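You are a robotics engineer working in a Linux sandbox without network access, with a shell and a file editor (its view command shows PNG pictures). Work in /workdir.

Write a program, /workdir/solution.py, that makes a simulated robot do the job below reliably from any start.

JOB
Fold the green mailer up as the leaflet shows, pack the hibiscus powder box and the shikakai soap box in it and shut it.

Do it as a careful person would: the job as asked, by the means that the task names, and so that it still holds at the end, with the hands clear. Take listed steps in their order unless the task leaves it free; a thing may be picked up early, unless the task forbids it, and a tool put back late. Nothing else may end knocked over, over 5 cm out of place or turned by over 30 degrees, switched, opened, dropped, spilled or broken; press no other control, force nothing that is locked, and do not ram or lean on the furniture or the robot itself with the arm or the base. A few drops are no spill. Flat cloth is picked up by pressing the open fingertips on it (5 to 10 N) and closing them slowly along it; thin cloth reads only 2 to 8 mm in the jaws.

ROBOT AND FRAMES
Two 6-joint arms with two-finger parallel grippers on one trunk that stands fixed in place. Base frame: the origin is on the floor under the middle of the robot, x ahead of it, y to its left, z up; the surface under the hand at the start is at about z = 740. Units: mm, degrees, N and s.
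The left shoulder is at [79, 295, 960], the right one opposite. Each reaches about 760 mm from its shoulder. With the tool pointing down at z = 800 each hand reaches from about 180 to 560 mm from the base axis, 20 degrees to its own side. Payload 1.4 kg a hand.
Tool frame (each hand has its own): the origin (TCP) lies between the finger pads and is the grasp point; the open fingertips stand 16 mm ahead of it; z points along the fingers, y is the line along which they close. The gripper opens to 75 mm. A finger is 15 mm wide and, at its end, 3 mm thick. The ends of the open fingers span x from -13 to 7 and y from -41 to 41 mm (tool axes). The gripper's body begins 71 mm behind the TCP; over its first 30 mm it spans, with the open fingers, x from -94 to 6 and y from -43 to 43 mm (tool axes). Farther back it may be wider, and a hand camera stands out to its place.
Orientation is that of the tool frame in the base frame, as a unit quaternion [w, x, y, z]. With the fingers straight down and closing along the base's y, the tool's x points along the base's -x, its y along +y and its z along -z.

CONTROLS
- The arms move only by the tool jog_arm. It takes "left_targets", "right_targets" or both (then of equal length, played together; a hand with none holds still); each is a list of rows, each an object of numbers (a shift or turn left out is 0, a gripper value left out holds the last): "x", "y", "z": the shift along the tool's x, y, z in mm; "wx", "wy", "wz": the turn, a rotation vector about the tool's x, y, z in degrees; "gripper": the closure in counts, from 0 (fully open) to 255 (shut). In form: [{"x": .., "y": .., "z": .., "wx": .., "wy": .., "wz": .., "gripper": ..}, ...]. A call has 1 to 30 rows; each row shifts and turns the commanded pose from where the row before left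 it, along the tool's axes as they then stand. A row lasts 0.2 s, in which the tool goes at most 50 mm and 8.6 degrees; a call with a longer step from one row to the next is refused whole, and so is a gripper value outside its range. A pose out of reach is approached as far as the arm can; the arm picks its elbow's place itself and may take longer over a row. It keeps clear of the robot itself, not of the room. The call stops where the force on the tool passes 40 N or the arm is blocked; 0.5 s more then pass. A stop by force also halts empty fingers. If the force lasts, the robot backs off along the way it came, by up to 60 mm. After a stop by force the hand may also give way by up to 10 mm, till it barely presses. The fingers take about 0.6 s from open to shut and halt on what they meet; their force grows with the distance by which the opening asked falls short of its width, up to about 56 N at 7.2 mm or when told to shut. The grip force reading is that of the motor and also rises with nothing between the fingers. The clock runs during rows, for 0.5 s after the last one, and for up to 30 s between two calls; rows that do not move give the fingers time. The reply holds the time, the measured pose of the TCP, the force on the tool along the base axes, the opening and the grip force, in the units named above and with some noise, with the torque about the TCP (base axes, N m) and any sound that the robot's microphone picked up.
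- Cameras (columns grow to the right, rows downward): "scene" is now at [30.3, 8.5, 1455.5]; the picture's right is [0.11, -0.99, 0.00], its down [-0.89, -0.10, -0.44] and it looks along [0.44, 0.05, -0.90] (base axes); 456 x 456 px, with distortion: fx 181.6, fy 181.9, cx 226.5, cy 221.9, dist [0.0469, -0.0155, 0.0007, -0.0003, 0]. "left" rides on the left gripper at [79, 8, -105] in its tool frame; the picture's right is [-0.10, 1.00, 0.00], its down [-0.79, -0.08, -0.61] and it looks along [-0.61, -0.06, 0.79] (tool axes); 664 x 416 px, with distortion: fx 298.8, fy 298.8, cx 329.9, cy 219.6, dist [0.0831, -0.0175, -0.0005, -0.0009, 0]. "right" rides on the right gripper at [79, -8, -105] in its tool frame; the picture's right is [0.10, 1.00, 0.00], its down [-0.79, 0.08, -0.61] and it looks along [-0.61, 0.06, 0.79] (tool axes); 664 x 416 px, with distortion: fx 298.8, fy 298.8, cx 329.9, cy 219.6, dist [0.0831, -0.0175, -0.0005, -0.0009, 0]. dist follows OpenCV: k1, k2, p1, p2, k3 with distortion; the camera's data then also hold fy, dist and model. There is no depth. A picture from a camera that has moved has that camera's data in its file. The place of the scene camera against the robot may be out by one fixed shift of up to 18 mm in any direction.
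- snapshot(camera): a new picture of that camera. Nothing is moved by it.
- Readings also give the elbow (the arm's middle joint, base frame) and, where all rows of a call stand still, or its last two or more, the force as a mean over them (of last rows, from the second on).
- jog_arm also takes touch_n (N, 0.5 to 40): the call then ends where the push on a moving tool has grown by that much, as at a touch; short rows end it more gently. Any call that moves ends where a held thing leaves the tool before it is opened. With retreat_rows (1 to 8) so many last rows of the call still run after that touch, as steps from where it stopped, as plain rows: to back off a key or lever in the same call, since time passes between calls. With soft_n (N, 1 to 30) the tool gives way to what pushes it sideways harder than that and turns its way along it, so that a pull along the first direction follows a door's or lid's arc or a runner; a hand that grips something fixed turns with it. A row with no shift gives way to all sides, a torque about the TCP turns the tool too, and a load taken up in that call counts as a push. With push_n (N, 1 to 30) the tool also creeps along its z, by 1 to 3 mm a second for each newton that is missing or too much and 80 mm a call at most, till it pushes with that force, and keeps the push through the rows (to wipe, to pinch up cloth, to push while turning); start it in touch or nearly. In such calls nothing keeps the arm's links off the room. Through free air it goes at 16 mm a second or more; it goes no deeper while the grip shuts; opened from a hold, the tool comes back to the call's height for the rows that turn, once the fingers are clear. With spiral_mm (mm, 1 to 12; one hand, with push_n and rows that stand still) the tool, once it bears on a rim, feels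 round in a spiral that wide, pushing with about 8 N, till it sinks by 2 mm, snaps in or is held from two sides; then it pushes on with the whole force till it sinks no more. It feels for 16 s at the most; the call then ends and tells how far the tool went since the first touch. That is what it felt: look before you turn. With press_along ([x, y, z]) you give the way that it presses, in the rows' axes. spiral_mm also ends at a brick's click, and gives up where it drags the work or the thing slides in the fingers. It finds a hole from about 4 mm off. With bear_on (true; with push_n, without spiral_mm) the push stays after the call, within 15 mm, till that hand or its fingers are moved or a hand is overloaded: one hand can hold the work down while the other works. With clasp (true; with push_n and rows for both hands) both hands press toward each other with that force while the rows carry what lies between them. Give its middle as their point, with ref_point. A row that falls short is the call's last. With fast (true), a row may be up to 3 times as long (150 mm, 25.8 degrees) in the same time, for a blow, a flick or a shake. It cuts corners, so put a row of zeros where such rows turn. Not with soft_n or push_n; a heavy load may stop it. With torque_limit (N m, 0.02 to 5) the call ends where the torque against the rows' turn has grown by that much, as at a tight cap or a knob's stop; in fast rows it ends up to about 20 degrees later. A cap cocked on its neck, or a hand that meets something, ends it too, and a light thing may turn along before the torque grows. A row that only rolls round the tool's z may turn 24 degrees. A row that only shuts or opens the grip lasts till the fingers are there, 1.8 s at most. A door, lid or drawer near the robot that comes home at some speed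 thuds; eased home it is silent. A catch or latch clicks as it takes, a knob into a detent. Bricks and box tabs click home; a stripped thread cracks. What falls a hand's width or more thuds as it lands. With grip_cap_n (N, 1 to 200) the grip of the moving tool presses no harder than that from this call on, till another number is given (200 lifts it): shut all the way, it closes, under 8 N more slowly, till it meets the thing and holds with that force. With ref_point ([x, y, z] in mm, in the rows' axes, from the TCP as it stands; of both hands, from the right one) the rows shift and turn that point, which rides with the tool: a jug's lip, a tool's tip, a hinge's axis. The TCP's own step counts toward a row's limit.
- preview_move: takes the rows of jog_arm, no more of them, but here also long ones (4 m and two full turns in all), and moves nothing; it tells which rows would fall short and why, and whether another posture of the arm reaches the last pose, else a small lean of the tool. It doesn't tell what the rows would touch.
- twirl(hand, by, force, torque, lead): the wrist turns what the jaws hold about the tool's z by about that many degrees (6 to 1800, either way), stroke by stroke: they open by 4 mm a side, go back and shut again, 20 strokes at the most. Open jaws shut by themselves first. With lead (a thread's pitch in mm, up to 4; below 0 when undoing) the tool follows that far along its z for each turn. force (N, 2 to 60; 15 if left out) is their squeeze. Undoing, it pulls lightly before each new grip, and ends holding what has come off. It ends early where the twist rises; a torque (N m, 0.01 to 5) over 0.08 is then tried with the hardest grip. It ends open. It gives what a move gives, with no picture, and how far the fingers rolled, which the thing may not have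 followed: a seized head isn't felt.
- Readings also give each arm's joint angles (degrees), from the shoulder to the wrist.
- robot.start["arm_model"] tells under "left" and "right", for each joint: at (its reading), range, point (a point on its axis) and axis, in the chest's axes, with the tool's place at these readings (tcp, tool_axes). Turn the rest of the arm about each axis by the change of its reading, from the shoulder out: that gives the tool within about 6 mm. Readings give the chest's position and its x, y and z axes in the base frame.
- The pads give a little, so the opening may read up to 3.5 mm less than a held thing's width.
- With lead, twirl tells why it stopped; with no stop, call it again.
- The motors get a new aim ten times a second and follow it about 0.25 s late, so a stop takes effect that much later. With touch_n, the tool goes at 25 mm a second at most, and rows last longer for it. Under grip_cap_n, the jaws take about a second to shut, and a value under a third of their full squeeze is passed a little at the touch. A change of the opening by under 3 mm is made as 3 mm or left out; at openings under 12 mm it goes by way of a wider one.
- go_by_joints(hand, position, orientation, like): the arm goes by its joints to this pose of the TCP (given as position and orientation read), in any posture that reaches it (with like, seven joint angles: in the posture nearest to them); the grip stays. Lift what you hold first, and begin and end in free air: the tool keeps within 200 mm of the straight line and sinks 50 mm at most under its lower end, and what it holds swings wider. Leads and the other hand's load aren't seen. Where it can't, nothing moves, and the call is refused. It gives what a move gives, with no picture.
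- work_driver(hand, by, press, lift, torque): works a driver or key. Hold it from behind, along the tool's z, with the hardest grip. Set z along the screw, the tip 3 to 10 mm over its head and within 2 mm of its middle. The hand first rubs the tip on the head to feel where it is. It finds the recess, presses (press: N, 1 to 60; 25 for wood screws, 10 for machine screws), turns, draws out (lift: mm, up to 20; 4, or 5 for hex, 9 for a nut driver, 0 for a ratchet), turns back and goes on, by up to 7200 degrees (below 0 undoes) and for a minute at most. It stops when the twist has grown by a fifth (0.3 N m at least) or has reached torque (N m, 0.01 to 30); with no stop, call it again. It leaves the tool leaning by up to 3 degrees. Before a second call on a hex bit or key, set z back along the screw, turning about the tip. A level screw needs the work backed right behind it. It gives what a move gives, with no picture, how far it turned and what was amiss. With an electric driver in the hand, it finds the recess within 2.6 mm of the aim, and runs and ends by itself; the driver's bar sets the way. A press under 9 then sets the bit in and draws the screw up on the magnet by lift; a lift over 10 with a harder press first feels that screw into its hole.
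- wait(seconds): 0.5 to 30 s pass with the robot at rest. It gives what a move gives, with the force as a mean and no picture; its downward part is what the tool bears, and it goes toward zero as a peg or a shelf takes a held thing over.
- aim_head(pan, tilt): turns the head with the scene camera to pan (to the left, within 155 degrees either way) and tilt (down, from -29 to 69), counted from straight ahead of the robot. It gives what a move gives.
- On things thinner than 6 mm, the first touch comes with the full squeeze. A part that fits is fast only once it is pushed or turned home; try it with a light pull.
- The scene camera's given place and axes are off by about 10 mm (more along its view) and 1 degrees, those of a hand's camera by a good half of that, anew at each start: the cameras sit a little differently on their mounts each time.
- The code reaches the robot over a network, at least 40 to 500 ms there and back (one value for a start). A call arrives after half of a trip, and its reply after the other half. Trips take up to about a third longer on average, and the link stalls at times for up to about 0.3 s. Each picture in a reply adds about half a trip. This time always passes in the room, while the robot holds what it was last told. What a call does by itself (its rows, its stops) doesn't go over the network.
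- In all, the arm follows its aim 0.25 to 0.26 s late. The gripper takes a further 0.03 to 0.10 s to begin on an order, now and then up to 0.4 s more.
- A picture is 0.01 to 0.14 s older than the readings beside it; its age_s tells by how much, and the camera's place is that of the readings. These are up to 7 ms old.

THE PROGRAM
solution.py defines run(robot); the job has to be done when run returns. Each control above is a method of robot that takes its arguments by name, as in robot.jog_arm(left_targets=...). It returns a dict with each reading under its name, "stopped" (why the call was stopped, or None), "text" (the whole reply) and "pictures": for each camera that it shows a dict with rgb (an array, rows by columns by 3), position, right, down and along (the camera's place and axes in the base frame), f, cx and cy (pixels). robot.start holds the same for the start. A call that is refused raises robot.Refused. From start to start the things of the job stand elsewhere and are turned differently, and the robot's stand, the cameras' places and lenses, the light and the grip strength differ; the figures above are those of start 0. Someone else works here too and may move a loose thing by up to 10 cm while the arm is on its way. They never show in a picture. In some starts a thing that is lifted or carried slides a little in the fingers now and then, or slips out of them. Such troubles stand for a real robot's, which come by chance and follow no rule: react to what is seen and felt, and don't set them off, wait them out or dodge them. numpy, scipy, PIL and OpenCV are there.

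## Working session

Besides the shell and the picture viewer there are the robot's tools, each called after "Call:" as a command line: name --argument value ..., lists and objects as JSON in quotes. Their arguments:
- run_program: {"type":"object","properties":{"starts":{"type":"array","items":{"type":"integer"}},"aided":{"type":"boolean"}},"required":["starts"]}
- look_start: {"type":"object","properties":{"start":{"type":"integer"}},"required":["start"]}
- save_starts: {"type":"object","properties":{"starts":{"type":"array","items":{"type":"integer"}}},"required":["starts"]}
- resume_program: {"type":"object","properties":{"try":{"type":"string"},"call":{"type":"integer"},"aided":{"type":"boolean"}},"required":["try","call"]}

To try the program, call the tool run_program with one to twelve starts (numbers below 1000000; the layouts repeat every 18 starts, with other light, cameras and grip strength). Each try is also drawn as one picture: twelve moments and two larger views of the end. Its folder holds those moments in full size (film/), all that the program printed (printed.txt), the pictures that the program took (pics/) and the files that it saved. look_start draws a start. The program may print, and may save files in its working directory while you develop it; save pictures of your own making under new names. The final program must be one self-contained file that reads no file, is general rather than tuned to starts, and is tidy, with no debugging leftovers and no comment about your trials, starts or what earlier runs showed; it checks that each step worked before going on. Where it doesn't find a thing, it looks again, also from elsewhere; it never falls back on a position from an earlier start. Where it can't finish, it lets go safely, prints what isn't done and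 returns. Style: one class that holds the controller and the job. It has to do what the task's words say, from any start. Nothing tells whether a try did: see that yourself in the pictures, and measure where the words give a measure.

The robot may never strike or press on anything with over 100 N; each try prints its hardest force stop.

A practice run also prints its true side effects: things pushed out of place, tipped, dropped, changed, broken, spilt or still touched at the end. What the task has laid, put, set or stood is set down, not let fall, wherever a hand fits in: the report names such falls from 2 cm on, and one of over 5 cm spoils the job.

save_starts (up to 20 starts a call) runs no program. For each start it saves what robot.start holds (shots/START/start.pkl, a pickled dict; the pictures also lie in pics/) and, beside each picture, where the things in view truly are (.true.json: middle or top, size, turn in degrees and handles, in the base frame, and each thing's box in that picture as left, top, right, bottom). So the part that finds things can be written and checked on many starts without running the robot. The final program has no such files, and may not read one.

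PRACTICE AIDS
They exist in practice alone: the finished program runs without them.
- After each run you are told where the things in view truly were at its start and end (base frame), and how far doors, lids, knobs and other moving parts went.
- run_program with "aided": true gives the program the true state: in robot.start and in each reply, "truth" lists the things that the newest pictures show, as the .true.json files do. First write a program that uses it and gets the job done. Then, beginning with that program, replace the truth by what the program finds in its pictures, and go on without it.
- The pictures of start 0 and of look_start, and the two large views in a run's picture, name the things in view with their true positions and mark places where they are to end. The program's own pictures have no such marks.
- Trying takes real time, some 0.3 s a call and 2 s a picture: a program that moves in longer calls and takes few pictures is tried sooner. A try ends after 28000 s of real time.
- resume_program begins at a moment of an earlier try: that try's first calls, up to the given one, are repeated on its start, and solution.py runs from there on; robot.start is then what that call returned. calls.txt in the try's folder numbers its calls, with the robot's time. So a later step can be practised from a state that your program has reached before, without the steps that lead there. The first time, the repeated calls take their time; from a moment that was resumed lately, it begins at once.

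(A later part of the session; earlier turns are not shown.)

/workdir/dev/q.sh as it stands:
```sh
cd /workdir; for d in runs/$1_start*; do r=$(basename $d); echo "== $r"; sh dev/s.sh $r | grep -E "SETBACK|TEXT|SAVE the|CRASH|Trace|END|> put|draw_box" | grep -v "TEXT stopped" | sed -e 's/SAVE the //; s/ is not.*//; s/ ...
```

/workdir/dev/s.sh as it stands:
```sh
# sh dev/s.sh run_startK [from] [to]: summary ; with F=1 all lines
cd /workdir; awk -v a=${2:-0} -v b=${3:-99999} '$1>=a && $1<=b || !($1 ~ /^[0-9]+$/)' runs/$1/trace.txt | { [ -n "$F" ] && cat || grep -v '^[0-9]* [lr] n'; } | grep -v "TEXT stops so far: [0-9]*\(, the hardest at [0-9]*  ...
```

```bash
cd /workdir; sh dev/q.sh 111; cat runs/111_start*/printed.txt | head
```

```text
== 111_start308
40 front wall;54 > put left shikakai 520,320,-20;68 SETBACK stopped in row 9 (left hand): the force on the tool passed its limit at 40 N ;160 lid;205 back wall;220 > put left hibiscus 620,260,-40;282 right ears;333 left ears;372 right side;486 left side;573 hibiscus;623 shikakai;636 SETBACK the fingers came down on the shikakai;675 right wing;724 left wing;788 lid;879 END real1554 rss 317 cpu152;
== 111_start318
40 front wall;52 > put right shikakai 580,80,20;161 lid;205 back wall;220 > put left shikakai 560,180,40;256 > put left shikakai 560,200,20;299 right ears;351 left ears;405 right side;497 left side;535 SETBACK stopped in row 7 (left hand): the held thing left the tool;614 hibiscus;624 > draw_box hibiscus;641 > draw_box hibiscus;658 > draw_box hibiscus;709 > put left hibiscus 260,-20,-100;746 shikakai;776 right wing;838 left wing;898 lid;990 END real1704 rss 317 cpu187;
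== 111_start320
40 front wall;122 lid;150 back wall;164 > put left hibiscus 660,240,0;184 > put left shikakai 560,320,-100;243 right ears;282 left ears;335 right side;411 left side;502 hibiscus;548 shikakai;581 right wing;645 left wing;708 lid;784 SETBACK stopped in row 8 (left hand): the held thing left the tool;801 END real1441 rss 316 cpu135;
== 111_start321
40 front wall;44 > draw_box hibiscus;69 > put right hibiscus 260,-460,-80;89 > put left shikakai 620,120,-40;281 TEXT right hand out of reach, approached as far as the arm can: row 1 (row 1: the arm can't take that pose;304 lid;350 back wall;364 > put right hibiscus 340,-400,-60;383 > put left shikakai 540,220,60;454 right ears;470 > put left shikakai 620,140,20;527 left ears;579 right side;667 left side;755 hibiscus;803 shikakai;838 right wing;903 left wing;967 lid;1060 END real1777 rss 317 cpu181;
== 111_start322
40 front wall;55 > put left hibiscus 620,100,-40;257 lid;302 back wall;360 right ears;375 > put left shikakai 540,180,60;397 > put left shikakai 560,200,60;456 left ears;512 right side;607 left side;691 hibiscus;722 SETBACK stopped in row 1 (left hand): the held thing left the tool;768 shikakai;799 right wing;859 left wing;923 lid;1014 END real1728 rss 313 cpu188;
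== 111_start323
40 front wall;103 lid;133 back wall;148 > put left hibiscus 620,240,-20;168 > put left shikakai 520,320,-20;229 right ears;281 left ears;336 right side;430 left side;517 hibiscus;564 shikakai;597 right wing;645 left wing;692 lid;782 END real1499 rss 318 cpu132;
== 111_start324
40 front wall;74 SETBACK the fingers came down on the hibiscus;146 lid;189 back wall;204 > put left hibiscus 580,300,-20;221 > put left shikakai 460,320,0;294 right ears;346 left ears;402 right side;502 left side;590 hibiscus;637 shikakai;668 right wing;733 left wing;781 lid;873 END real1523 rss 315 cpu163;
== 111_start325
40 front wall;100 TEXT right hand out of reach, approached as far as the arm can: row 1 (row 1: the arm can't take that pose;124 lid;170 back wall;185 > put left shikakai 560,260,-60;244 right ears;298 left ears;349 right side;444 left side;528 hibiscus;577 shikakai;607 right wing;667 left wing;727 lid;818 END real1470 rss 318 cpu147;
== 111_start326
40 front wall;56 > put left shikakai 520,320,-20;151 lid;194 back wall;210 > put left hibiscus 620,260,0;279 right ears;332 left ears;373 right side;485 left side;571 hibiscus;618 shikakai;650 right wing;697 left wing;746 lid;839 END real1484 rss 317 cpu149;
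== 111_start327
40 front wall;50 TEXT right hand out of reach, approached as far as the arm can: row 1 (row 1: the arm is stretched; short b;50 SETBACK a move fell short;74 > put right hibiscus 700,-160,20;181 lid;223 back wall;239 > put right hibiscus 700,-180,0;274 > put left shikakai 580,200,20;316 right ears;369 left ears;423 right side;516 left side;602 hibiscus;639 > put right hibiscus 260,-200,100;674 shikakai;705 right wing;751 left wing;814 lid;905 END real1509 rss 316 cpu158;
== 111_start328
40 front wall;102 lid;145 back wall;150 > draw_box hibiscus;175 > put right hibiscus 700,-180,20;195 > put left shikakai 620,180,-20;256 right ears;310 left ears;366 right side;460 left side;548 hibiscus;583 > put right hibiscus 260,-180,100;620 shikakai;652 right wing;717 left wing;766 lid;860 END real1466 rss 314 cpu137;
== 111_start329
40 front wall;56 > put left hibiscus 520,120,60;77 > put right shikakai 620,-140,0;119 > put right hibiscus 280,-440,-100;367 lid;410 back wall;424 > put right hibiscus 280,-480,-60;444 > put right shikakai 660,-80,40;506 right ears;518 SETBACK there is no place to look from;564 left ears;619 right side;717 left side;804 hibiscus;852 shikakai;886 > put right shikakai 620,-120,20;923 right wing;983 left wing;1047 lid;1139 END real1777 rss 319 cpu211;
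```

View /workdir/runs/111_start329/film.png

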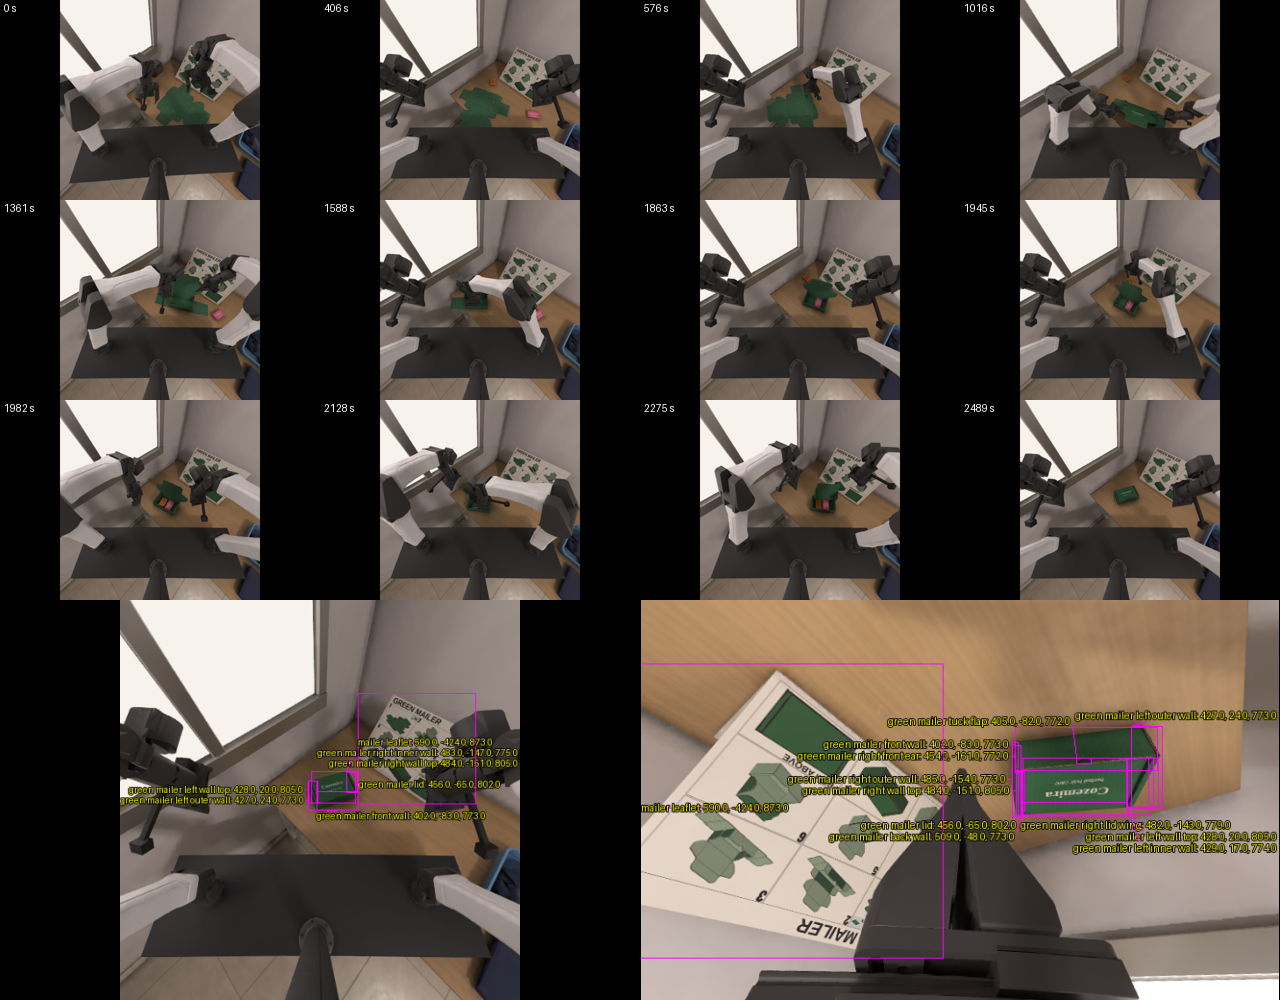

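```bash
cd /workdir; F=1 W=150 sh dev/s.sh 111_start322 712 768 | head -75; F=1 W=150 sh dev/s.sh 111_start308 60 70; F=1 W=150 sh dev/s.sh 111_start308 630 640
```

```text
712 BOX hibi 620,101,140 true 631,100,749,-40,0
712 > pick left hibiscus powder box 620,101,320
713 l n20 g-234,164,80 e-1,1,3 F-1,-3,0 op75.1/0 mv-5.0,11.2,-0.2   
717 l n2 g-234,164,36 e-2,1,4 F1,3,0 op75.1/0 mv-5.0,11.2,-0.2   
718 l n1 g-234,164,36 e-0,1,0 F-0,3,1 op75.1/0 mv-5.0,11.2,-0.2   
719 l n3 g-234,164,11 e-0,1,2 F0,1,0 op75.1/0 mv-5.0,11.2,-0.2   
720 l n7 g-234,164,11 e1,1,-1 F0,3,0 op51.1/16 mv-5.0,11.2,-0.2   
721 l n4 g-234,164,60 e0,-4,-12 F1,1,-2 op51.8/0 mv-5.0,11.2,-0.2   
722 TEXT stopped in row 1 (left hand): the held thing left the tool; the commanded pose is now the measured one
722 SETBACK stopped in row 1 (left hand): the held thing left the tool; the commanded pose is now the measured one
722 l n30 fly 622,102,815 e0 mv-5.0,11.2,-0.2   stopped in row 1 (left hand): the held thing left the tool; the commanded pose is now the measured one
722 > recover
723 l n13 fly 597,122,864 e2 mv-5.0,11.2,-0.2   
724 l n14 fly 238,286,1037 e3 mv-5.0,11.2,-0.2   
725 r n1 fly 236,-285,1034 e1 mv-5.0,11.2,-0.2   
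728 l n8 fly 399,26,980 e2 mv-5.0,11.2,-0.2   
730 r n3 fly 329,-228,1029 e4 mv-5.0,11.2,-0.2   
731 LOOK 0.86 3s 404,-84,-105 mv-5.0,9.1,0.1 f=89 b=89 [R] [L]
733 l n9 fly 237,284,1036 e2 mv-5.0,9.1,0.1   
734 r n3 fly 239,-283,1036 e3 mv-5.0,9.1,0.1   
736 l n12 fly 565,196,946 e3 mv-5.0,9.1,0.1   
737 BOX hibi 616,102,138 true 626,104,749,-41,0
737 PREP hibiscus powde 404,-84,-105 1 left leeway 14 4s
737 SAVE prepared t1814 real1305
738 l n12 fly 237,284,1036 e1 mv-5.0,9.1,0.1   
739 l n22 fly 497,155,829 e3 mv-5.0,9.1,0.1   
740 BOX hibi 615,101,-42 true 626,104,749,-41,0
740 > pick left hibiscus powder box 615,101,-42
741 l n19 g-234,155,80 e1,1,3 F-1,-7,0 op74.5/0 mv-5.0,9.1,0.1   
745 l n2 g-234,155,36 e1,-0,4 F0,1,0 op74.5/0 mv-5.0,9.1,0.1   
746 l n1 g-234,155,36 e-0,0,2 F-0,0,1 op74.5/0 mv-5.0,9.1,0.1   
747 l n1 g-234,155,36 e-0,1,1 F-0,0,1 op74.5/0 mv-5.0,9.1,0.1   
748 l n1 g-234,155,36 e-1,-0,-2 F-0,5,-0 op74.5/0 mv-5.0,9.1,0.1   
749 l n3 g-234,155,11 e-1,0,-1 F-1,6,5 op74.5/0 mv-5.0,9.1,0.1   
750 l n7 g-234,155,11 e1,0,-1 F-0,-0,1 op51.1/16 mv-5.0,9.1,0.1   
751 l n4 g-234,155,60 e0,-3,-12 F-1,-2,-2 op51.1/16 mv-5.0,9.1,0.1   
752 l n22 g30,-70,133 e-1,-0,-1 F-1,-2,-0 op51.1/16 mv-5.0,9.1,0.1   
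754 l n4 g30,-4,93 e-1,-3,-2 F-4,-4,-2 op51.1/15 mv-5.0,9.1,0.1   
755 l n1 g30,-4,93 e1,1,1 F-5,-5,-1 op51.1/16 mv-5.0,9.1,0.1   
756 l n1 g30,-4,93 e1,1,1 F1,0,0 op51.1/16 mv-5.0,9.1,0.1   
757 l n1 g30,-4,93 e-1,-1,-3 F0,1,0 op51.1/16 mv-5.0,9.1,0.1   
758 l n5 g30,3,38 e0,-1,2 F1,-0,1 op51.1/16 mv-5.0,9.1,0.1   
759 l n1 g30,3,38 e-1,-0,-0 F-0,-1,-0 op51.1/15 mv-5.0,9.1,0.1   
760 l n8 g30,11,13 e0,4,1 F-3,-5,1 op51.1/16 mv-4.6,15.4,1.1   
761 l n8 g30,3,68 e-4,2,-7 F-1,-2,-2 op59.0/0 mv-2.4,15.0,1.1   
762 l n8 g30,-70,133 e-0,2,-5 F2,2,0 op59.0/0 mv-2.4,15.0,1.1   
763 l n13 fly 236,284,1034 e1 mv-2.4,15.0,1.1   
765 l n8 fly 444,76,976 e3 mv-2.4,15.0,1.1   
767 r n14 fly 219,-178,996 e1 mv-2.4,15.0,1.1   
768 LOOK 0.83 4s 410,-88,-104 mv-4.2,8.6,-0.1 f=89 b=89 oR=91 tR=82 iR=98 beR=90 feR=90 [L]
768 SAVE the shikakai soap box is not packed t1874 real1333
60 l n12 fly 238,284,1036 e3 mv1.3,-3.0,-0.3   
60 COURSE 310,-14,-108 -> 360,20,-202 cost 0 togo 125
60 > drag
61 l n9 g-194,0,56 e-0,4,6 F0,1,1 op0.0/41 mv1.3,-3.0,-0.3   
63 l n2 g-194,0,10 e0,1,3 F-1,-0,1 op0.0/41 mv1.3,-3.0,-0.3   
64 l n1 g-194,0,10 e-0,1,0 F-1,0,1 op0.0/41 mv1.3,-3.0,-0.3   
65 l n1 g-194,0,10 e-0,-1,-1 F-1,0,0 op0.0/41 mv1.3,-3.0,-0.3   
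66 l n1 g-194,0,10 e-0,-1,-1 F-1,0,0 op0.0/41 mv1.3,-3.0,-0.3   
67 l n4 g-194,0,1 e-0,-1,3 F0,-3,11 op0.0/41 mv1.3,-3.0,-0.3   
68 TEXT stopped in row 9 (left hand): the force on the tool passed its limit at 40 N (the readings are from after the stop); the commanded pose is now
68 SETBACK stopped in row 9 (left hand): the force on the tool passed its limit at 40 N (the readings are from after the stop); the commanded pose is 
68 l n16 fly 380,161,763 e0 mv3.1,11.2,-2.3   stopped in row 9 (left hand): the force on the tool passed its limit at 40 N (the readings are from afte
68 > recover
69 l n13 fly 378,161,814 e9 mv3.1,11.2,-2.3   
70 l n9 fly 239,284,1025 e11 mv3.1,11.2,-2.3   
632 l n2 g-371,11,36 e-1,1,2 F-1,-2,1 op74.4/0 mv0.7,-3.8,0.4   
633 l n1 g-371,11,36 e-0,0,1 F-0,-1,0 op74.4/0 mv0.7,-3.8,0.4   
634 l n3 g-371,11,11 e1,10,17 F-1,-2,8 op74.4/0 mv0.7,-3.8,0.4   
635 l n1 g-371,11,11 e1,17,16 F-0,-2,10 op74.7/0 mv0.7,-3.8,0.4   
636 l n1 g-371,11,11 e2,17,15 F-2,-4,20 op74.7/0 mv0.7,-3.8,0.4   
636 SETBACK the fingers came down on the shikakai soap box
636 > recover
637 l n13 fly 527,316,827 e6 mv0.7,-3.8,0.4   
638 l n13 fly 240,283,1035 e4 mv0.7,-3.8,0.4   
```

```bash
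cd /workdir; cat src/a_geometry.py | head -c 21000
```

```text
"""Fold the green mailer as its leaflet shows, pack the two boxes in it and shut it.

Units are mm, degrees, N and s. The mailer's frame has its origin on the table under the middle
of the base panel, y toward the lid and z up. A pose of the mailer is (x, y, yaw) in the base frame.
"""
import re
from collections import namedtuple
from contextlib import suppress
from functools import partial
from itertools import islice, product

import cv2
import numpy as np
from scipy.ndimage import distance_transform_edt, grey_erosion, map_coordinates, uniform_filter
from scipy.optimize import least_squares
from scipy.sparse.csgraph import dijkstra
from scipy.spatial.distance import cdist
from scipy.spatial.transform import Rotation

X, Y, Z = np.eye(3)
TABLE = 740.0


# ---------------------------------------------------------------------------------- geometry

def unit(v):
    v = np.asarray(v, float)
    return v / (np.linalg.norm(v, axis=-1, keepdims=True) + 1e-12)


def norm(v):
    return np.sqrt(np.sum(np.square(v), -1))


def cos_sin(degrees):
    return np.cos(np.radians(degrees)), np.sin(np.radians(degrees))


def wrap(degrees):
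    return (degrees + 180) % 360 - 180


def spin(axis, degrees):
    """Rotation about an axis; an array of angles gives an array of matrices."""
    x, y, z = axis
    k = np.array([[0, -z, y], [z, 0, -x], [-y, x, 0]]) / np.sqrt(x * x + y * y + z * z)
    c, s = cos_sin(np.asarray(degrees, float)[..., None, None])
    return np.eye(3) + s * k + (1 - c) * (k @ k)


def turned(rotation, v):
    """Rotations applied to vectors, both with any leading dimensions."""
    return (rotation @ np.asarray(v, float)[..., None])[..., 0]


def from_vector(degrees):
    return Rotation.from_rotvec(np.radians(degrees)).as_matrix()


def to_vector(rotation):
    return np.degrees(Rotation.from_matrix(rotation).as_rotvec())


def nearest_rotation(matrix):
    u, _, v = np.linalg.svd(matrix)
    return u @ v


def pointing(z, x):
    """Tool orientation with the fingers along z and the tool's x as near to x as can be."""
    z = unit(z)
    x = unit(x - z * (x @ z))
    return np.array([x, np.cross(z, x), z]).T


def on_table(pose):
    """Rotation and origin of a frame that lies on the table at (x, y, yaw)."""
    pose = np.asarray(pose, float)
    return spin(Z, pose[..., 2]), pose * [1, 1, 0] + TABLE * Z


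def placed(points, poses):
    """Points of the mailer's frame in the base frame, for one pose or for each of several."""
    yaw, centre = on_table(poses)
    return points @ np.swapaxes(yaw, -1, -2) + centre[..., None, :]


def cuboid_gap(points, cuboids):
    """Distance of each point from the nearest of some cuboids (rotation, centre, half sizes)."""
    gap = np.full(points.shape[:-1], 1e3)
    for rotation, centre, half in cuboids:
        gap = np.minimum(gap, norm(np.maximum(abs((points - centre) @ rotation) - half, 0)))
    return gap


# ------------------------------------------------------------------------------------- arms

SIDE = {'left': 1, 'right': -1}
OTHER = {'left': 'right', 'right': 'left'}
ARM_BASE = {hand: np.array([60, 300.0 * side, 960]) for hand, side in SIDE.items()}
LIMITS = np.array([[-148, 173], [-88, 118], [2, 175], [-88, 88], [2, 178], [-118, 118]], float)
STIFFNESS = np.array([80, 80, 80, 10, 10, 10.0])          # of the joints, N m per radian
UPPER_ARM, FOREARM, WRIST_DROP = 264.0, np.array([245, 0, 60.0]), 74.0
FLANGE_TO_TCP = np.array([-44, 0, -166.3])
DOWN = np.diag([-1.0, 1, -1])
TIP = np.array([0, 0, 16.0])                              # between the fingertips, tool frame
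FULL_OPENING = 75.0
TRUNK_OUTLINE = np.array([166, 425.0])                    # half sizes of the plate that bears the arms
PEDESTAL = 92.0                                           # radius of the column under that plate
TRUNK = [(np.eye(3), np.array(centre, float), np.array(half, float)) for centre, half in (
    ((0, 0, 828), (*TRUNK_OUTLINE, 29)), ((77, 300, 920), (56, 56, 85)), ((77, -300, 920), (56, 56, 85)),
    ((5, 0, 1170), (40, 40, 320)))]                       # plate, shoulders and the head's mast

# The arm as balls (x, y, z, radius): on the forearm, on the wrist, on the gripper, on a finger.
FOREARM_BALLS = np.array([(0, 0, 0, 52)] + [(x, 0, 58, 40) for x in (0, 48, 96, 144, 192)], float)
WRIST_BALLS = np.array([(0, -14, 74, 42), (0, 14, 74, 42), (48, 0, 5, 35), (72, 0, 5, 35)], float)
BODY_BALLS = np.array([(x, y, -83, 22) for x in (-76, -44, -12) for y in (-24, 24)]
                      + [(-44, 0, z, 34) for z in (-112, -140, -168)]
                      + [(83, -10, -113, 22), (83, 10, -113, 22), (15, 0, -118, 14),
                         (42, 0, -118, 14), (-84, 0, -101, 21)], float)
FINGER_BALLS = np.array([(0, 2, 11, 5), (0, 3, 1, 6), (-11, 3, 1, 6), (-2, 4, -12, 8),
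                         (-20, 4, -12, 8), (-4, 6, -27, 10), (-32, 6, -27, 10), (-7, 9, -44, 13),
                         (-28, 9, -44, 13), (-48, 9, -44, 13), (-9, 13, -58, 14),
                         (-38, 13, -58, 14), (-68, 13, -58, 14)], float)
RADII = np.concatenate([FOREARM_BALLS, WRIST_BALLS, BODY_BALLS, FINGER_BALLS, FINGER_BALLS])[:, 3]
ARM_BALLS = len(FOREARM_BALLS) + len(WRIST_BALLS)
BULKY_BALLS = ARM_BALLS + len(BODY_BALLS)

Chain = namedtuple('Chain', 'tcp tool pivots axes forearm wrist')


def forward(hand, q):
    """The arm at joint angles q (any leading dimensions)."""
    side, q = SIDE[hand], np.asarray(q, float)
    yawed = spin(Z, -side * q[..., 0])
    upper = yawed @ spin(Y, q[..., 1])
    forearm = upper @ spin(Y, q[..., 2] - 90)
    wrist = forearm @ spin(Y, q[..., 3] - 90)
    rolled = wrist @ spin(X, side * (q[..., 4] - 90))
    flange = rolled @ spin(Z, side * q[..., 5])
    shoulder = ARM_BASE[hand] + 20 * yawed[..., 0]
    elbow = shoulder + UPPER_ARM * upper[..., 2]
    knuckle = elbow + forearm @ FOREARM
    centre = knuckle - WRIST_DROP * wrist[..., 2]
    pivots = np.stack([ARM_BASE[hand] + 0 * elbow, shoulder, elbow, knuckle, centre, centre], -2)
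    axes = np.stack([-side * yawed[..., 2]] + [yawed[..., 1]] * 3
                    + [side * wrist[..., 0], side * rolled[..., 2]], -2)
    return Chain(centre + flange @ FLANGE_TO_TCP, flange @ DOWN, pivots, axes, forearm, wrist)


def inverse(hand, tcp, tool):
    """Joint angles for tool poses, and how far they stay from the joints' and the reach's limits."""
    side, flange = SIDE[hand], tool @ DOWN
    centre = tcp - flange @ FLANGE_TO_TCP - ARM_BASE[hand]
    yaw = np.arctan2(centre[..., 1], centre[..., 0])
    m = spin(Z, -np.degrees(yaw)) @ flange
    pitch = np.arctan2(m[..., 0, 2], m[..., 2, 2])
    out = norm(centre[..., :2]) - 20 + WRIST_DROP * np.sin(pitch)
    up = centre[..., 2] + WRIST_DROP * np.cos(pitch)
    span, fore = np.hypot(out, up), norm(FOREARM)
    bend = np.arccos(np.clip((span**2 - UPPER_ARM**2 - fore**2) / (2 * UPPER_ARM * fore), -1, 1))
    lift = np.arctan2(out, up) - np.arctan2(fore * np.sin(bend), UPPER_ARM + fore * np.cos(bend))
    elbow = bend + np.arctan2(FOREARM[2], FOREARM[0])
    q = np.degrees(np.stack([-side * yaw, lift, elbow, pitch + np.pi - lift - elbow,
                             np.pi / 2 - side * np.arcsin(np.clip(m[..., 1, 2], -1, 1)),
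                             side * np.arctan2(m[..., 1, 0], m[..., 1, 1])], -1))
    return q, np.minimum(joint_margin(q), (UPPER_ARM + fore - span) / 2)


def joint_margin(q):
    return np.minimum(q - LIMITS[:, 0], LIMITS[:, 1] - q).min(-1)


def arm_balls(chain, opening):
    """Centres of the balls that stand for the arm; their radii are RADII."""
    finger = FINGER_BALLS[:, :3] + Y * opening / 2
    parts = ((FOREARM_BALLS, chain.forearm, chain.pivots[..., 2, :]),
             (WRIST_BALLS, chain.wrist, chain.pivots[..., 4, :]),
             (np.r_[BODY_BALLS[:, :3], finger, finger * [1, -1, 1]], chain.tool, chain.tcp))
    return np.concatenate([balls[:, :3] @ np.swapaxes(rotation, -1, -2) + origin[..., None, :]
                           for balls, rotation, origin in parts], -2)


def arm_gap(balls, others):
    """The gap between one arm, short of its gripper, and the bulk of the other."""
    apart = norm(balls[..., :ARM_BALLS, None, :] - others[..., None, :BULKY_BALLS, :])
    return (apart - RADII[:BULKY_BALLS] - RADII[:ARM_BALLS, None]).min((-2, -1))


def joint_torques(chain, point, force, torque=np.zeros(3)):
    """Torques (N m) at the joints from a force at a point and a torque in N mm."""
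    moments = np.cross(point[..., None, :] - chain.pivots, force[..., None, :]) + torque[..., None, :]
    return (chain.axes * moments).sum(-1) / 1000


def gravity_torques(hand, q):
    """Torques of the links' weights on the three joints that sag under them."""
    chain = forward(hand, q)
    p = np.moveaxis(chain.pivots, -2, 0)
    loads = (((p[1] + p[2]) / 2, 1.2, 1), ((p[2] + p[3]) / 2, 1.0, 2), ((p[3] + p[4]) / 2, 0.4, 3),
             (p[4], 0.4, 4), (chain.tcp + chain.tool @ [-36, 0, -90], 0.7, 5))
    return sum(joint_torques(chain, point, -9.81 * mass * Z) * (np.arange(6) <= joint)
               for point, mass, joint in loads)[..., 1:4]


# What is unknown of an arm: joint offsets (0:6), sag (6:9), shift (9:12) and tilt (12:14) of its
# base, shift (14:17) and turn (17:20) of its camera.
ERROR_MEAN = np.r_[np.zeros(6), 0.03, 0.03, 0.25, np.zeros(11)]
ERROR_SPREAD = np.r_[0.5, 0.6, 0.6, 2.5, 2, 2.5, 0.06, 0.08, 0.3, 9, 6, 5, 0.3, 0.5, [4] * 3, [0.3] * 3]
CAMERA_PLACE = {hand: np.array([79.2, 7.85 * side, -104.7]) for hand, side in SIDE.items()}
CAMERA_AXES = {hand: nearest_rotation([[-0.0976 * side, -0.7865, -0.6099],
                                       [0.9952, -0.0771 * side, -0.0598 * side],
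                                       [0, -0.6128, 0.7902]]) for hand, side in SIDE.items()}


def sag_of(errors, gravity):
    sag = np.zeros(gravity.shape[:-1] + (6,))
    sag[..., 1:4] = errors[6:9] * gravity
    return sag


def true_pose(hand, errors, q, gravity=None):
    """Where the tool really is when the joints read q."""
    gravity = gravity_torques(hand, q) if gravity is None else gravity
    chain = forward(hand, q + errors[:6] + sag_of(errors, gravity))
    tilt = spin(X, errors[12]) @ spin(Y, errors[13])
    return ARM_BASE[hand] + errors[9:12] + (chain.tcp - ARM_BASE[hand]) @ tilt.T, tilt @ chain.tool


def readings_for(hand, errors, tcp, tool):
    """What the joints must read for the tool to be really at a pose, and their margin."""
    tilt = spin(X, errors[12]) @ spin(Y, errors[13])
    q, margin = inverse(hand, ARM_BASE[hand] + (tcp - ARM_BASE[hand] - errors[9:12]) @ tilt,
                        tilt.T @ tool)
    reach = np.where(margin < joint_margin(q), margin, np.inf)
    q = q - errors[:6]
    q = q - sag_of(errors, gravity_torques(hand, q))
    return q, np.minimum(reach, joint_margin(q))


def camera_mount(hand, errors):
    return from_vector(errors[17:20]) @ CAMERA_AXES[hand], CAMERA_PLACE[hand] + errors[14:17]


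def camera_pose(hand, errors, q, gravity=None):
    tcp, tool = true_pose(hand, errors, q, gravity)
    axes, place = camera_mount(hand, errors)
    return tool @ axes, tcp + tool @ place


# ----------------------------------------------------------------------------------- mailer

CARD = 2.7
Panel = namedtuple('Panel', 'parent hinge axis outline')


def mailer_panels():
    """The panels of the flat blank, parents first. A positive angle folds a panel up and in."""
    def mirrored(outline):
        return [(-x, y) for x, y in outline[::-1]]

    def whole(half):
        return half + mirrored(half)

    ear = [(89.9, 60), (138.5, 60.5), (142.3, 64), (142.3, 102), (117, 115.8), (89.9, 117.8)]
    panels = {
        'base': (None, (0, 0), (1, 0), whole([(93.3, -56.5), (93.3, 56.5)])),
        'front': ('base', (0, -56.5), (-1, 0), whole(
            [(4, -109.6), (8, -112.5), (10.5, -119.5), (89.9, -119.5), (89.9, -56.5)])),
        'back': ('base', (0, 56.5), (1, 0), whole([(89.9, 56.5), (89.9, 119.6)])),
        'lid': ('back', (0, 119.6), (1, 0), whole([(82, 119.6), (82, 229.3)])),
        'tuck': ('lid', (0, 229.3), (1, 0), whole(
            [(77.5, 229.3), (77.5, 265), (76, 273), (71.5, 279.2), (65.3, 283.5), (58, 285.3)]))}
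    for side, sign in (('R', 1), ('L', -1)):
        for name, parent, x, outline in (
                ('outer', 'base', 93.3, [(93.3, -58), (156.2, -58), (156.2, 58), (93.3, 58)]),
                ('top', 'outer' + side, 156.2,
                 [(156.2, -53.5), (163.1, -53.5), (163.1, 53.5), (156.2, 53.5)]),
                ('inner', 'top' + side, 163.1,
                 [(163.1, -53.5), (225.3, -50.6), (225.3, 50.6), (163.1, 53.5)]),
                ('back ear', 'back', 89.9, ear),
                ('front ear', 'front', 89.9, [(x, -y) for x, y in ear[::-1]]),
                ('wing', 'lid', 82, [(82, 122), (90, 124), (101, 128.5), (112.5, 137), (125, 151),
                                     (136, 168), (136, 204), (82, 222.7)])):
            panels[name + side] = (parent, (sign * x, 0), (0, -sign),
                                   outline if sign > 0 else mirrored(outline))
    return {name: Panel(parent, np.array([*hinge, 0.0]), np.array([*axis, 0.0]), np.array(outline))
            for name, (parent, hinge, axis, outline) in panels.items()}


PANELS = mailer_panels()
FOLDS = list(PANELS)[1:]
FINE_GRID = np.mgrid[-221:222:17, -114:283:17, 0:1].reshape(3, -1).T
COARSE_GRID = np.mgrid[-224:225:32, -116:283:33, 0:1].reshape(3, -1).T


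def panel_frames(angles):
    """Rotation and origin that take each panel from the flat blank into the mailer's frame."""
    frames = {'base': (np.eye(3), Z * CARD / 2)}
    for name in FOLDS:
        panel, angle = PANELS[name], angles.get(name, 0)
        rotation, origin = frames[panel.parent]
        if angle:
            fold = spin(panel.axis, angle)
            rotation, origin = rotation @ fold, rotation @ (panel.hinge - fold @ panel.hinge) + origin
        frames[name] = rotation, origin
    return frames


def placed_frames(pose, angles):
    """The same into the base frame."""
    yaw, centre = on_table(pose)
    return {name: (yaw @ rotation, yaw @ origin + centre)
            for name, (rotation, origin) in panel_frames(angles).items()}


def panel_cuboids(frames):
    cuboids = []
    for name, (rotation, origin) in frames.items():
        low, high = PANELS[name].outline.min(0), PANELS[name].outline.max(0)
        cuboids.append((rotation, rotation[:, :2] @ (low + high) / 2 + origin,
                        np.r_[(high - low) / 2, CARD / 2]))
    return cuboids


def panel_corners(angles):
    """The corners of all panels in the mailer's frame."""
    return np.concatenate([PANELS[name].outline @ rotation[:, :2].T + origin
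                           for name, (rotation, origin) in panel_frames(angles).items()])


def on_card(name, angles, x, y, off=0):
    """Where a point of the flat blank is when folded, off its middle plane toward the inside."""
    rotation, origin = panel_frames(angles)[name]
    return rotation @ [x, y, off] + origin


def stacked(frames, numbers):
    """The frames of the panels with these numbers, as two arrays."""
    rotations, origins = zip(*frames.values())
    return np.array(rotations)[numbers], np.array(origins)[numbers]


def face_points(angles, grid=FINE_GRID):
    """Points spread evenly over the card, in the mailer's frame."""
    grid = grid[panel_at(grid) >= 0]
    rotations, origins = stacked(panel_frames(angles), panel_at(grid))
    return turned(rotations, grid) + origins


def card_samples(angles):
    return np.r_[face_points(angles, COARSE_GRID), panel_corners(angles)[::2]]


def blank_labels():
    """A map of the flat blank, two cells a millimetre, with the number of the panel in each."""
    labels = np.full((1200, 1200), -1, np.int32)
    for number, panel in enumerate(PANELS.values()):
        cv2.fillPoly(labels, [np.int32(np.round((panel.outline + 300) * 16))], number, shift=3)
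    return labels


def panel_at(points):
    cells = np.clip(np.round((points[..., :2] + 300) * 2), 0, 1199).astype(int)
    return LABELS[cells[..., 1], cells[..., 0]]


def edge_samples(spacing=5.0):
    """Points along all panels' edges: panel number, place, outward normal, whether it is cut."""
    samples = []
    for number, panel in enumerate(PANELS.values()):
        for a, b in zip(panel.outline, np.roll(panel.outline, -1, 0)):
            count, along = int(norm(b - a) / spacing), unit(b - a)
            samples += [(number, *(a + (b - a) * (i + 0.5) / count), 0, along[1], -along[0], 0)
                        for i in range(count)]
    samples = np.array(samples)
    number, place, normal = samples[:, 0].astype(int), samples[:, 1:4], samples[:, 4:]
    return number, place, normal, panel_at(place + normal) < 0


LABELS = blank_labels()
EDGE_PANEL, EDGE_PLACE, EDGE_NORMAL, EDGE_CUT = edge_samples()
```

```bash
cd /workdir; for f in runs/1[01][0-9]_start*/trace.txt runs/09[6-9]_start*/trace.txt; do awk -v r=$(basename $(dirname $f)) '/^[0-9]+ > /{last=$3" "$4} /SETBACK/{s=$0; sub(/^[0-9]+ SETBACK /,"",s); sub(/stopped in row [0-9]+ \([a-z]+ hand\): /,"",s); print substr(s,1,42)" @"last}' $f; done | sort | uniq -c | sort -rn | head -50; ls -d runs/1[01][0-9]_start* runs/09[6-9]_start* | wc -l
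```

```text
     25 a move fell short @recover 
     17 the held thing left the tool; the commande @squeeze_flap tuck
     13 the held thing left the tool; the commande @roll_side 
      7 a move fell short @carry 
      5 the side wall is not in the jaws @seat_side 
      5 the arm was blocked; the commanded pose is @seat_side 
      5 the arm was blocked (hand on something out @pry wingR
      4 the held thing left the tool; the commande @pick left
      4 the force on the tool passed its limit at  @pry wingR
      3 there is no room to work @recover 
      3 there is no place to look from @carry 
      3 the hibiscus powder box is not in the jaws @pick left
      3 the held thing left the tool; the commande @pry innerR
      3 the force on the tool passed its limit at  @drag 
      2 the shikakai soap box is not in the jaws @pick right
      2 the hibiscus powder box was moved @pick left
      2 the hibiscus powder box is not in the jaws @pick right
      2 the held thing left the tool; the commande @squeeze_flap wingR
      2 the held thing left the tool; the commande @seat_side 
      2 the held thing left the tool; the commande @put right
      2 the force on the tool passed its limit at  @take_edge innerR
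      2 the fingers came down on the shikakai soap @pick left
      2 the fingers came down on the hibiscus powd @pick left
      1 there is no place to look from @squeeze_flap tuck
      1 there is no place to look from @recover 
      1 there is no free way for the arm @pry wingR
      1 the hibiscus powder box was moved @pick right
      1 the held thing left the tool; the commande @recover 
      1 the held thing left the tool; the commande @pick right
      1 the hand is held up by something @carry 
      1 the force on the tool passed its limit at  @seat_side 
      1 the force on the tool passed its limit at  @hold_down 
      1 a move fell short @squeeze_flap tuck
      1 a move fell short @pick right
77
```

```bash
cd /workdir; sed -n 1,94p src/b_vision.py; sed -n 260,420p src/b_vision.py; sed -n 258,282p src/f_folding.py
```

```text
# ----------------------------------------------------------------------------------- vision

# A picture without distortion. red and yellow are log(R/G) and log(G/B) less those of the table's
# wood, which makes them independent of light (its log) and colour cast; hidden marks the robot's parts.
View = namedtuple('View', 'axes place focal centre wood red yellow light hidden')
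Edges = namedtuple('Edges', 'panel point normal pixel expected')
Fit = namedtuple('Fit', 'share pose angles views edges')
USUAL_WOOD, GREEN, GREEN_BELOW = np.array([0.22, 0.33]), np.array([-0.62, -0.01]), -0.42
BOXES = {'hibiscus powder box': np.array([90, 52, 19.0]), 'shikakai soap box': np.array([78, 48, 19.0])}


def tints(image):
    return np.log(image[..., :2] / image[..., 1:])


def guess_wood(picture):
    """The wood's colour under a picture's cast: the one that goes with most wood and card in it."""
    colours = tints(cv2.resize(picture['rgb'], (100, 100), interpolation=cv2.INTER_AREA) + 4.0).reshape(-1, 2)
    guesses = USUAL_WOOD + 0.04 * np.array(list(product(range(-10, 11), repeat=2)))
    wood, card = ((cdist(guesses + tint, colours, 'chebyshev') < 0.06).sum(1) for tint in (0, GREEN))
    return guesses[np.argmax(np.minimum(wood, 500) * card)]


def make_view(picture, axes, place, arms, wood):
    """arms: the ball centres of each arm; wood: its colour, unless the card in sight tells better."""
    focal, centre = np.array([picture['f'], picture['fy']]), np.array([picture['cx'], picture['cy']])
    matrix = np.array([[focal[0], 0, centre[0]], [0, focal[1], centre[1]], [0, 0, 1]])
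    height, width = picture['rgb'].shape[:2]
    maps = cv2.initUndistortRectifyMap(matrix, np.array(picture['dist'], float), None, matrix,
                                       (width, height), cv2.CV_32FC1)
    image = cv2.remap(picture['rgb'], *maps, cv2.INTER_CUBIC, borderMode=cv2.BORDER_REPLICATE)
    image = cv2.GaussianBlur(image.astype(np.float32), (0, 0), 0.6) + 4
    colour = tints(image)
    card = cv2.erode(np.uint8(np.all(abs(colour - wood - GREEN) < 0.2, -1)), np.ones((5, 5))) > 0
    if card.sum() > 1000:
        wood = np.median(colour[card], 0) - GREEN
    hidden = np.uint8((maps[0] < 1) | (maps[0] > width - 2) | (maps[1] < 1) | (maps[1] > height - 2))
    view = View(axes, place, focal, centre, wood, *cv2.split(colour - np.float32(wood)), np.log(image.sum(-1)), hidden)
    for balls in arms:
        draw_arm(view, balls)
    return view


def draw_arm(view, balls):
    """Marks what an arm hides: its parts are the hulls of runs of its balls."""
    depth = (balls - view.place) @ view.axes[:, 2]
    ring = np.stack(cos_sin(np.arange(0, 360, 30)), -1)
    radii = view.focal[0] * (RADII + 3) / np.maximum(depth, 1)
    rims = project(view, balls)[:, None] + ring * radii[:, None, None]
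    for first, last in ((0, 6), (6, 10), (10, 16), (16, 19), (19, 23), (24, 37), (37, 50)):
        ahead = rims[first:last][depth[first:last] > RADII[first:last] + 15]
        if len(ahead):
            cv2.fillConvexPoly(view.hidden, cv2.convexHull(np.int32(ahead.reshape(-1, 2))), 1)


def project(view, points):
    local = (points - view.place) @ view.axes
    return local[..., :2] / np.maximum(local[..., 2:], 1) * view.focal + view.centre


def sight_lines(view, pixels):
    flat = (pixels - view.centre) / view.focal
    return np.concatenate([flat, np.ones_like(flat[..., :1])], -1) @ view.axes.T


def at_pixels(image, pixels, outside):
    """The nearest pixels' values."""
    u, v = np.moveaxis(np.round(pixels).astype(int), -1, 0)
    inside = (u >= 0) & (u < image.shape[1]) & (v >= 0) & (v < image.shape[0])
    return np.where(inside, image[v * inside, u * inside], outside)


def is_green(view):
    return (view.red < GREEN_BELOW) & (view.yellow > -0.2)


def is_wood(view):
    return (abs(view.red) < 0.08) & (abs(view.yellow) < 0.11)


def card_score(view):
    return (1.0 * is_green(view) - 0.7 * is_wood(view)) * (view.hidden == 0)


def over_wood(view):
    """red and yellow less what is left of them on the bare table in this very picture."""
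    bare = (abs(view.red) < 0.15) & (abs(view.yellow) < 0.15)
    return [tint - (np.median(tint[bare]) if bare.sum() > 500 else 0) for tint in (view.red, view.yellow)]


def first_panel(origin, directions, frames):
    """Number of the first panel that each line of sight meets, or -1."""
    frames = placed_frames(where, folds)
    close = [abs(edge_errors(view, frames, e)) < 1.5 for view, e in zip(cameras, edges)]
    edges = [Edges(*(a[keep] for a in e[:4]), e.expected) for e, keep in zip(edges, close)]
    share = sum(len(e.panel) for e in edges) / (sum(e.expected for e in edges) + 10)
    return Fit(share, where, folds, cameras, edges)


FINGER_END = np.array([5.5, 38.6, 16.0])


def find_fingertips(view, hand):
    """The open fingertips that a hand's camera sees against the green card: (tool point, pixel)."""
    camera, tips = view._replace(axes=CAMERA_AXES[hand], place=CAMERA_PLACE[hand]), []
    for side in (1, -1):
        end, root = project(camera, np.array([FINGER_END, [-8, 43, -30]]) * [1, side, 1])
        corner = np.int32(end) - [70, 45]
        red = cv2.resize(view.red[corner[1]:corner[1] + 150, corner[0]:corner[0] + 140], None, fx=4, fy=4)
        u, v = np.clip(np.int32(root - corner) * 4, 25, [534, 574])
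        grey = np.median(red[v - 24:v + 25, u - 24:u + 25])
        finger = np.uint8((red > (grey - 0.64) / 2) & (red < grey / 2))
        finger = cv2.morphologyEx(finger, cv2.MORPH_OPEN, cv2.getStructuringElement(cv2.MORPH_ELLIPSE, (15, 15)))
        labels = cv2.connectedComponents(finger)[1]
        cells = np.argwhere(labels == labels[v, u])[:, ::-1]
        along = unit(end - root)
        height = cells @ along
        top = cells[height > height.max() - 8].mean(0)
        top += along * (height.max() - top @ along)
        around = np.int32(top + 28 * np.array([along @ spin(Z, a)[:2, :2] for a in range(-90, 91, 15)]))
        if (labels[v, u] and 110 < np.sum(height > height.max() - 60) / 16 < 260
                and np.all(at_pixels(red, around, 0) < GREEN_BELOW - 0.08)):
            tips.append((FINGER_END * [1, side, 1], (top - 1.5) / 4 + corner))
    return tips


def box_corners(name, pose):
    yaw, centre = on_table(pose)
    signs = np.array([(x, y, z) for x in (-0.5, 0.5) for y in (-0.5, 0.5) for z in (0, 1)])
    return (signs * BOXES[name]) @ yaw.T + centre


def find_box(view, name, allowed):
    """A box's pose from the hull of its colour, and the hull's misfit in mm; None if not in sight.

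    allowed tells of points on the table whether the box can be there.
    """
    red, yellow = over_wood(view)
    mask = (red > 0.13) & (yellow < -0.3 if name.startswith('hibiscus') else yellow > -0.08)
    mask = cv2.morphologyEx(np.uint8(mask), cv2.MORPH_CLOSE, np.ones((3, 3)))
    mask = cv2.morphologyEx(mask, cv2.MORPH_OPEN, np.ones((2, 2)) if view.focal[0] < 250 else np.ones((3, 3)))
    directions = np.stack(cos_sin(np.arange(0, 360, 6)))
    fits = []
    for contour in cv2.findContours(mask, cv2.RETR_EXTERNAL, cv2.CHAIN_APPROX_NONE)[0]:
        pixels = contour[:, 0].astype(float)
        ray = sight_lines(view, pixels.mean(0))
        depth = (TABLE + 10 - view.place[2]) / min(ray[2], -0.05)
        middle, size = view.place + depth * ray, depth / view.focal[0]
        inside = cv2.fillConvexPoly(np.zeros_like(mask), cv2.convexHull(contour), 1) > 0
        if not (1800 < inside.sum() * size**2 < 17000 and np.percentile(red[inside], 70) > 0.19 and allowed(middle)):
            continue
        extent = (pixels @ directions).max(0)

        def misfit(x):
            return ((project(view, box_corners(name, x[:3])) @ directions).max(0) + x[3] - extent) * size

        fit = min((least_squares(misfit, np.r_[middle[:2], yaw, 0], loss='soft_l1', max_nfev=15,
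                                 bounds=([-np.inf] * 3 + [-1.5], [np.inf] * 3 + [0.7]))
                   for yaw in (0, 60, 120)), key=lambda result: result.cost)
        fits.append((np.sqrt(np.mean(fit.fun**2)), *fit.x[:3]))
    return (np.array(min(fits)[1:]), min(fits)[0]) if fits else None


def solve_arm_errors(errors, pose, sightings, fingertips):
    """Both arms' errors and the flat blank's pose, from its edges and the fingertips in pictures.

    sightings: (hand, joint readings, view, edges); fingertips: (hand, view, tool point, pixel).
    Also gives each sighting's median misfit in pixels.
    """
    gravity = [gravity_torques(hand, q) for hand, q, _, _ in sightings]

    def state(x):
        return pose + x[:3] * [20, 20, 3], {hand: ERROR_MEAN + ERROR_SPREAD * part
                                            for hand, part in zip(SIDE, x[3:].reshape(2, -1))}

    def edge_misfits(x):
        where, arms = state(x)
        frames, misfits = placed_frames(where, {}), []
        for (hand, q, view, edges), torques in zip(sightings, gravity):
            axes, place = camera_pose(hand, arms[hand], q, torques)
            misfits.append(edge_errors(view._replace(axes=axes, place=place), frames, edges))
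        return misfits

    def misfits(x):
        mounts = {hand: camera_mount(hand, arm) for hand, arm in state(x)[1].items()}
        tips = [2 * (project(view._replace(axes=mounts[hand][0], place=mounts[hand][1]), point) - pixel)
                for hand, view, point, pixel in fingertips]
        return np.concatenate([x] + tips + [e * np.sqrt(12 / len(e)) for e in edge_misfits(x)])

    start = np.concatenate([np.zeros(3)] + [(errors[hand] - ERROR_MEAN) / ERROR_SPREAD for hand in SIDE])
    x = least_squares(misfits, start, loss='soft_l1', f_scale=2, max_nfev=15).x
    return *state(x), [np.median(abs(e)) for e in edge_misfits(x)]


# ------------------------------------------------------------------------------------- room

CELL, MAP_CORNER = 5.0, np.array([-200.0, -900.0])
MAP_POINTS = np.dstack([np.mgrid[-200:1100:CELL, -900:700:CELL].transpose(1, 2, 0), np.full((260, 320), TABLE)])
# Maps of distances: to whatever stands on the table, to the room's bounds, in from the table's edge.
Room = namedtuple('Room', 'things bounds support')


def on_map(field, points):
    cells = np.clip(np.round((points[..., :2] - MAP_CORNER) / CELL), 0, np.array(field.shape) - 1)
    return field[cells[..., 0].astype(int), cells[..., 1].astype(int)]


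def depth_inside(mask):
    """Distance of each cell from the mask's border; negative outside."""
    return CELL * (distance_transform_edt(mask) - distance_transform_edt(~mask))


def hull_of(mask):
    corners = cv2.convexHull(np.int32(np.argwhere(mask)[:, ::-1]))
    return cv2.fillConvexPoly(np.zeros(mask.shape, np.uint8), corners, 1) > 0


def discs(points, radii):
    """A mask on the map with a disc round each point."""
    mask = np.zeros(MAP_POINTS.shape[:2], np.uint8)
    for cell, radius in zip((points[:, :2] - MAP_CORNER) / CELL, np.broadcast_to(radii, len(points))):
        cv2.circle(mask, (round(cell[1]), round(cell[0])), round(radius / CELL), 1, -1)
    return mask > 0


def map_room(scene, close_views, mailer, boxes):
    """Free is the table's top round the mailer where it shows bare, and the air from there to the robot.

    The floor may have the table's hue, so its edge is taken where the brightness steps.
    """
    def bare(view, farthest):
        colour = is_wood(view) | is_green(view) | (view.red > 0.075)
        near = (norm(MAP_POINTS - view.place) < farthest) & ((MAP_POINTS - view.place) @ view.axes[:, 2] > 50)
        return near & at_pixels(colour & (view.hidden == 0), project(view, MAP_POINTS), False)

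    def patch(mask, cuts=False):
        mask = (cv2.morphologyEx(np.uint8(mask), cv2.MORPH_CLOSE, np.ones((3, 3))) > cuts) | known
        labels = cv2.connectedComponents(cv2.morphologyEx(mask, cv2.MORPH_OPEN, np.ones((9, 9))))[1]
        return cv2.morphologyEx(np.uint8(labels == on_map(labels, mailer)), cv2.MORPH_CLOSE, np.ones((9, 9))) > 0

    known = np.uint8(discs(np.array([mailer, *boxes]), 45))
    seen = bare(scene, 2000)
    rims = cv2.morphologyEx(cv2.medianBlur(scene.light, 3), cv2.MORPH_GRADIENT, np.ones((3, 3))) > 0.14
    rims &= cv2.dilate(np.uint8(is_green(scene) | (scene.red > 0.2)), np.ones((9, 9))) == 0
    top = hull_of(patch(seen, at_pixels(rims, project(scene, MAP_POINTS), False))
                  | (depth_inside(hull_of(patch(seen))) > 35))
    free = patch(np.any([seen] + [bare(view, 2 * (view.place[2] - TABLE)) for view in close_views], 0))
    robot = np.all(abs(MAP_POINTS[..., :2]) <= TRUNK_OUTLINE, -1)
    bounds = hull_of(top | free | robot)
    before = hull_of(top | robot) & ~top
    open_air = cv2.morphologyEx(np.uint8(free | before), cv2.MORPH_CLOSE, np.ones((7, 7))) > 0
    return Room(depth_inside(open_air), depth_inside(bounds), depth_inside(top))
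        return Way(np.array([90.6, 3, height]), tool, -force * Z, low_corner(tool), opening,
                   folds=side_angles(90, 82, 98))

    def seat_side(self):
        """Squeezes the double wall shut and strokes it down till both tabs have clicked.

        The grip is light, for the outer finger has to slide before the inner wall can sink.
        """
        hand, on_wall = self.worker, self.on_wall
        for stroke, squeeze in enumerate((13, 13, 16, 10, 13)):
            if stroke:
                self.move(hand, *[self.goal[hand]._replace(opening=20)] * 2, on_wall(20, 48), *[on_wall(12, 48)] * 2,
                          on_wall(12), step=8, cap=200)
            for _ in range(5):
                self.move(hand, *[on_wall(0)] * 8, cap=200)
                if self.opening(hand, 8.7) < 12:
                    break
                self.move(hand, *[on_wall(self.opening(hand, 8.7) + 5, height) for height in (26, 26, 34)], step=4)
            self.require(6 < self.opening(hand, 8.7) < 12, 'the side wall is not in the jaws')
            self.move(hand, *[on_wall(0)] * 6, cap=squeeze)
            start = self.reached(hand)[2]
            for force in (12, 18, 22, 25, 28, 31):
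                self.move(hand, *[on_wall(None, start, force)] * 2, step=3)
                if self.reached(hand)[2] < 21 or (self.clicks >= 2 and force >= 22):
                    break
```

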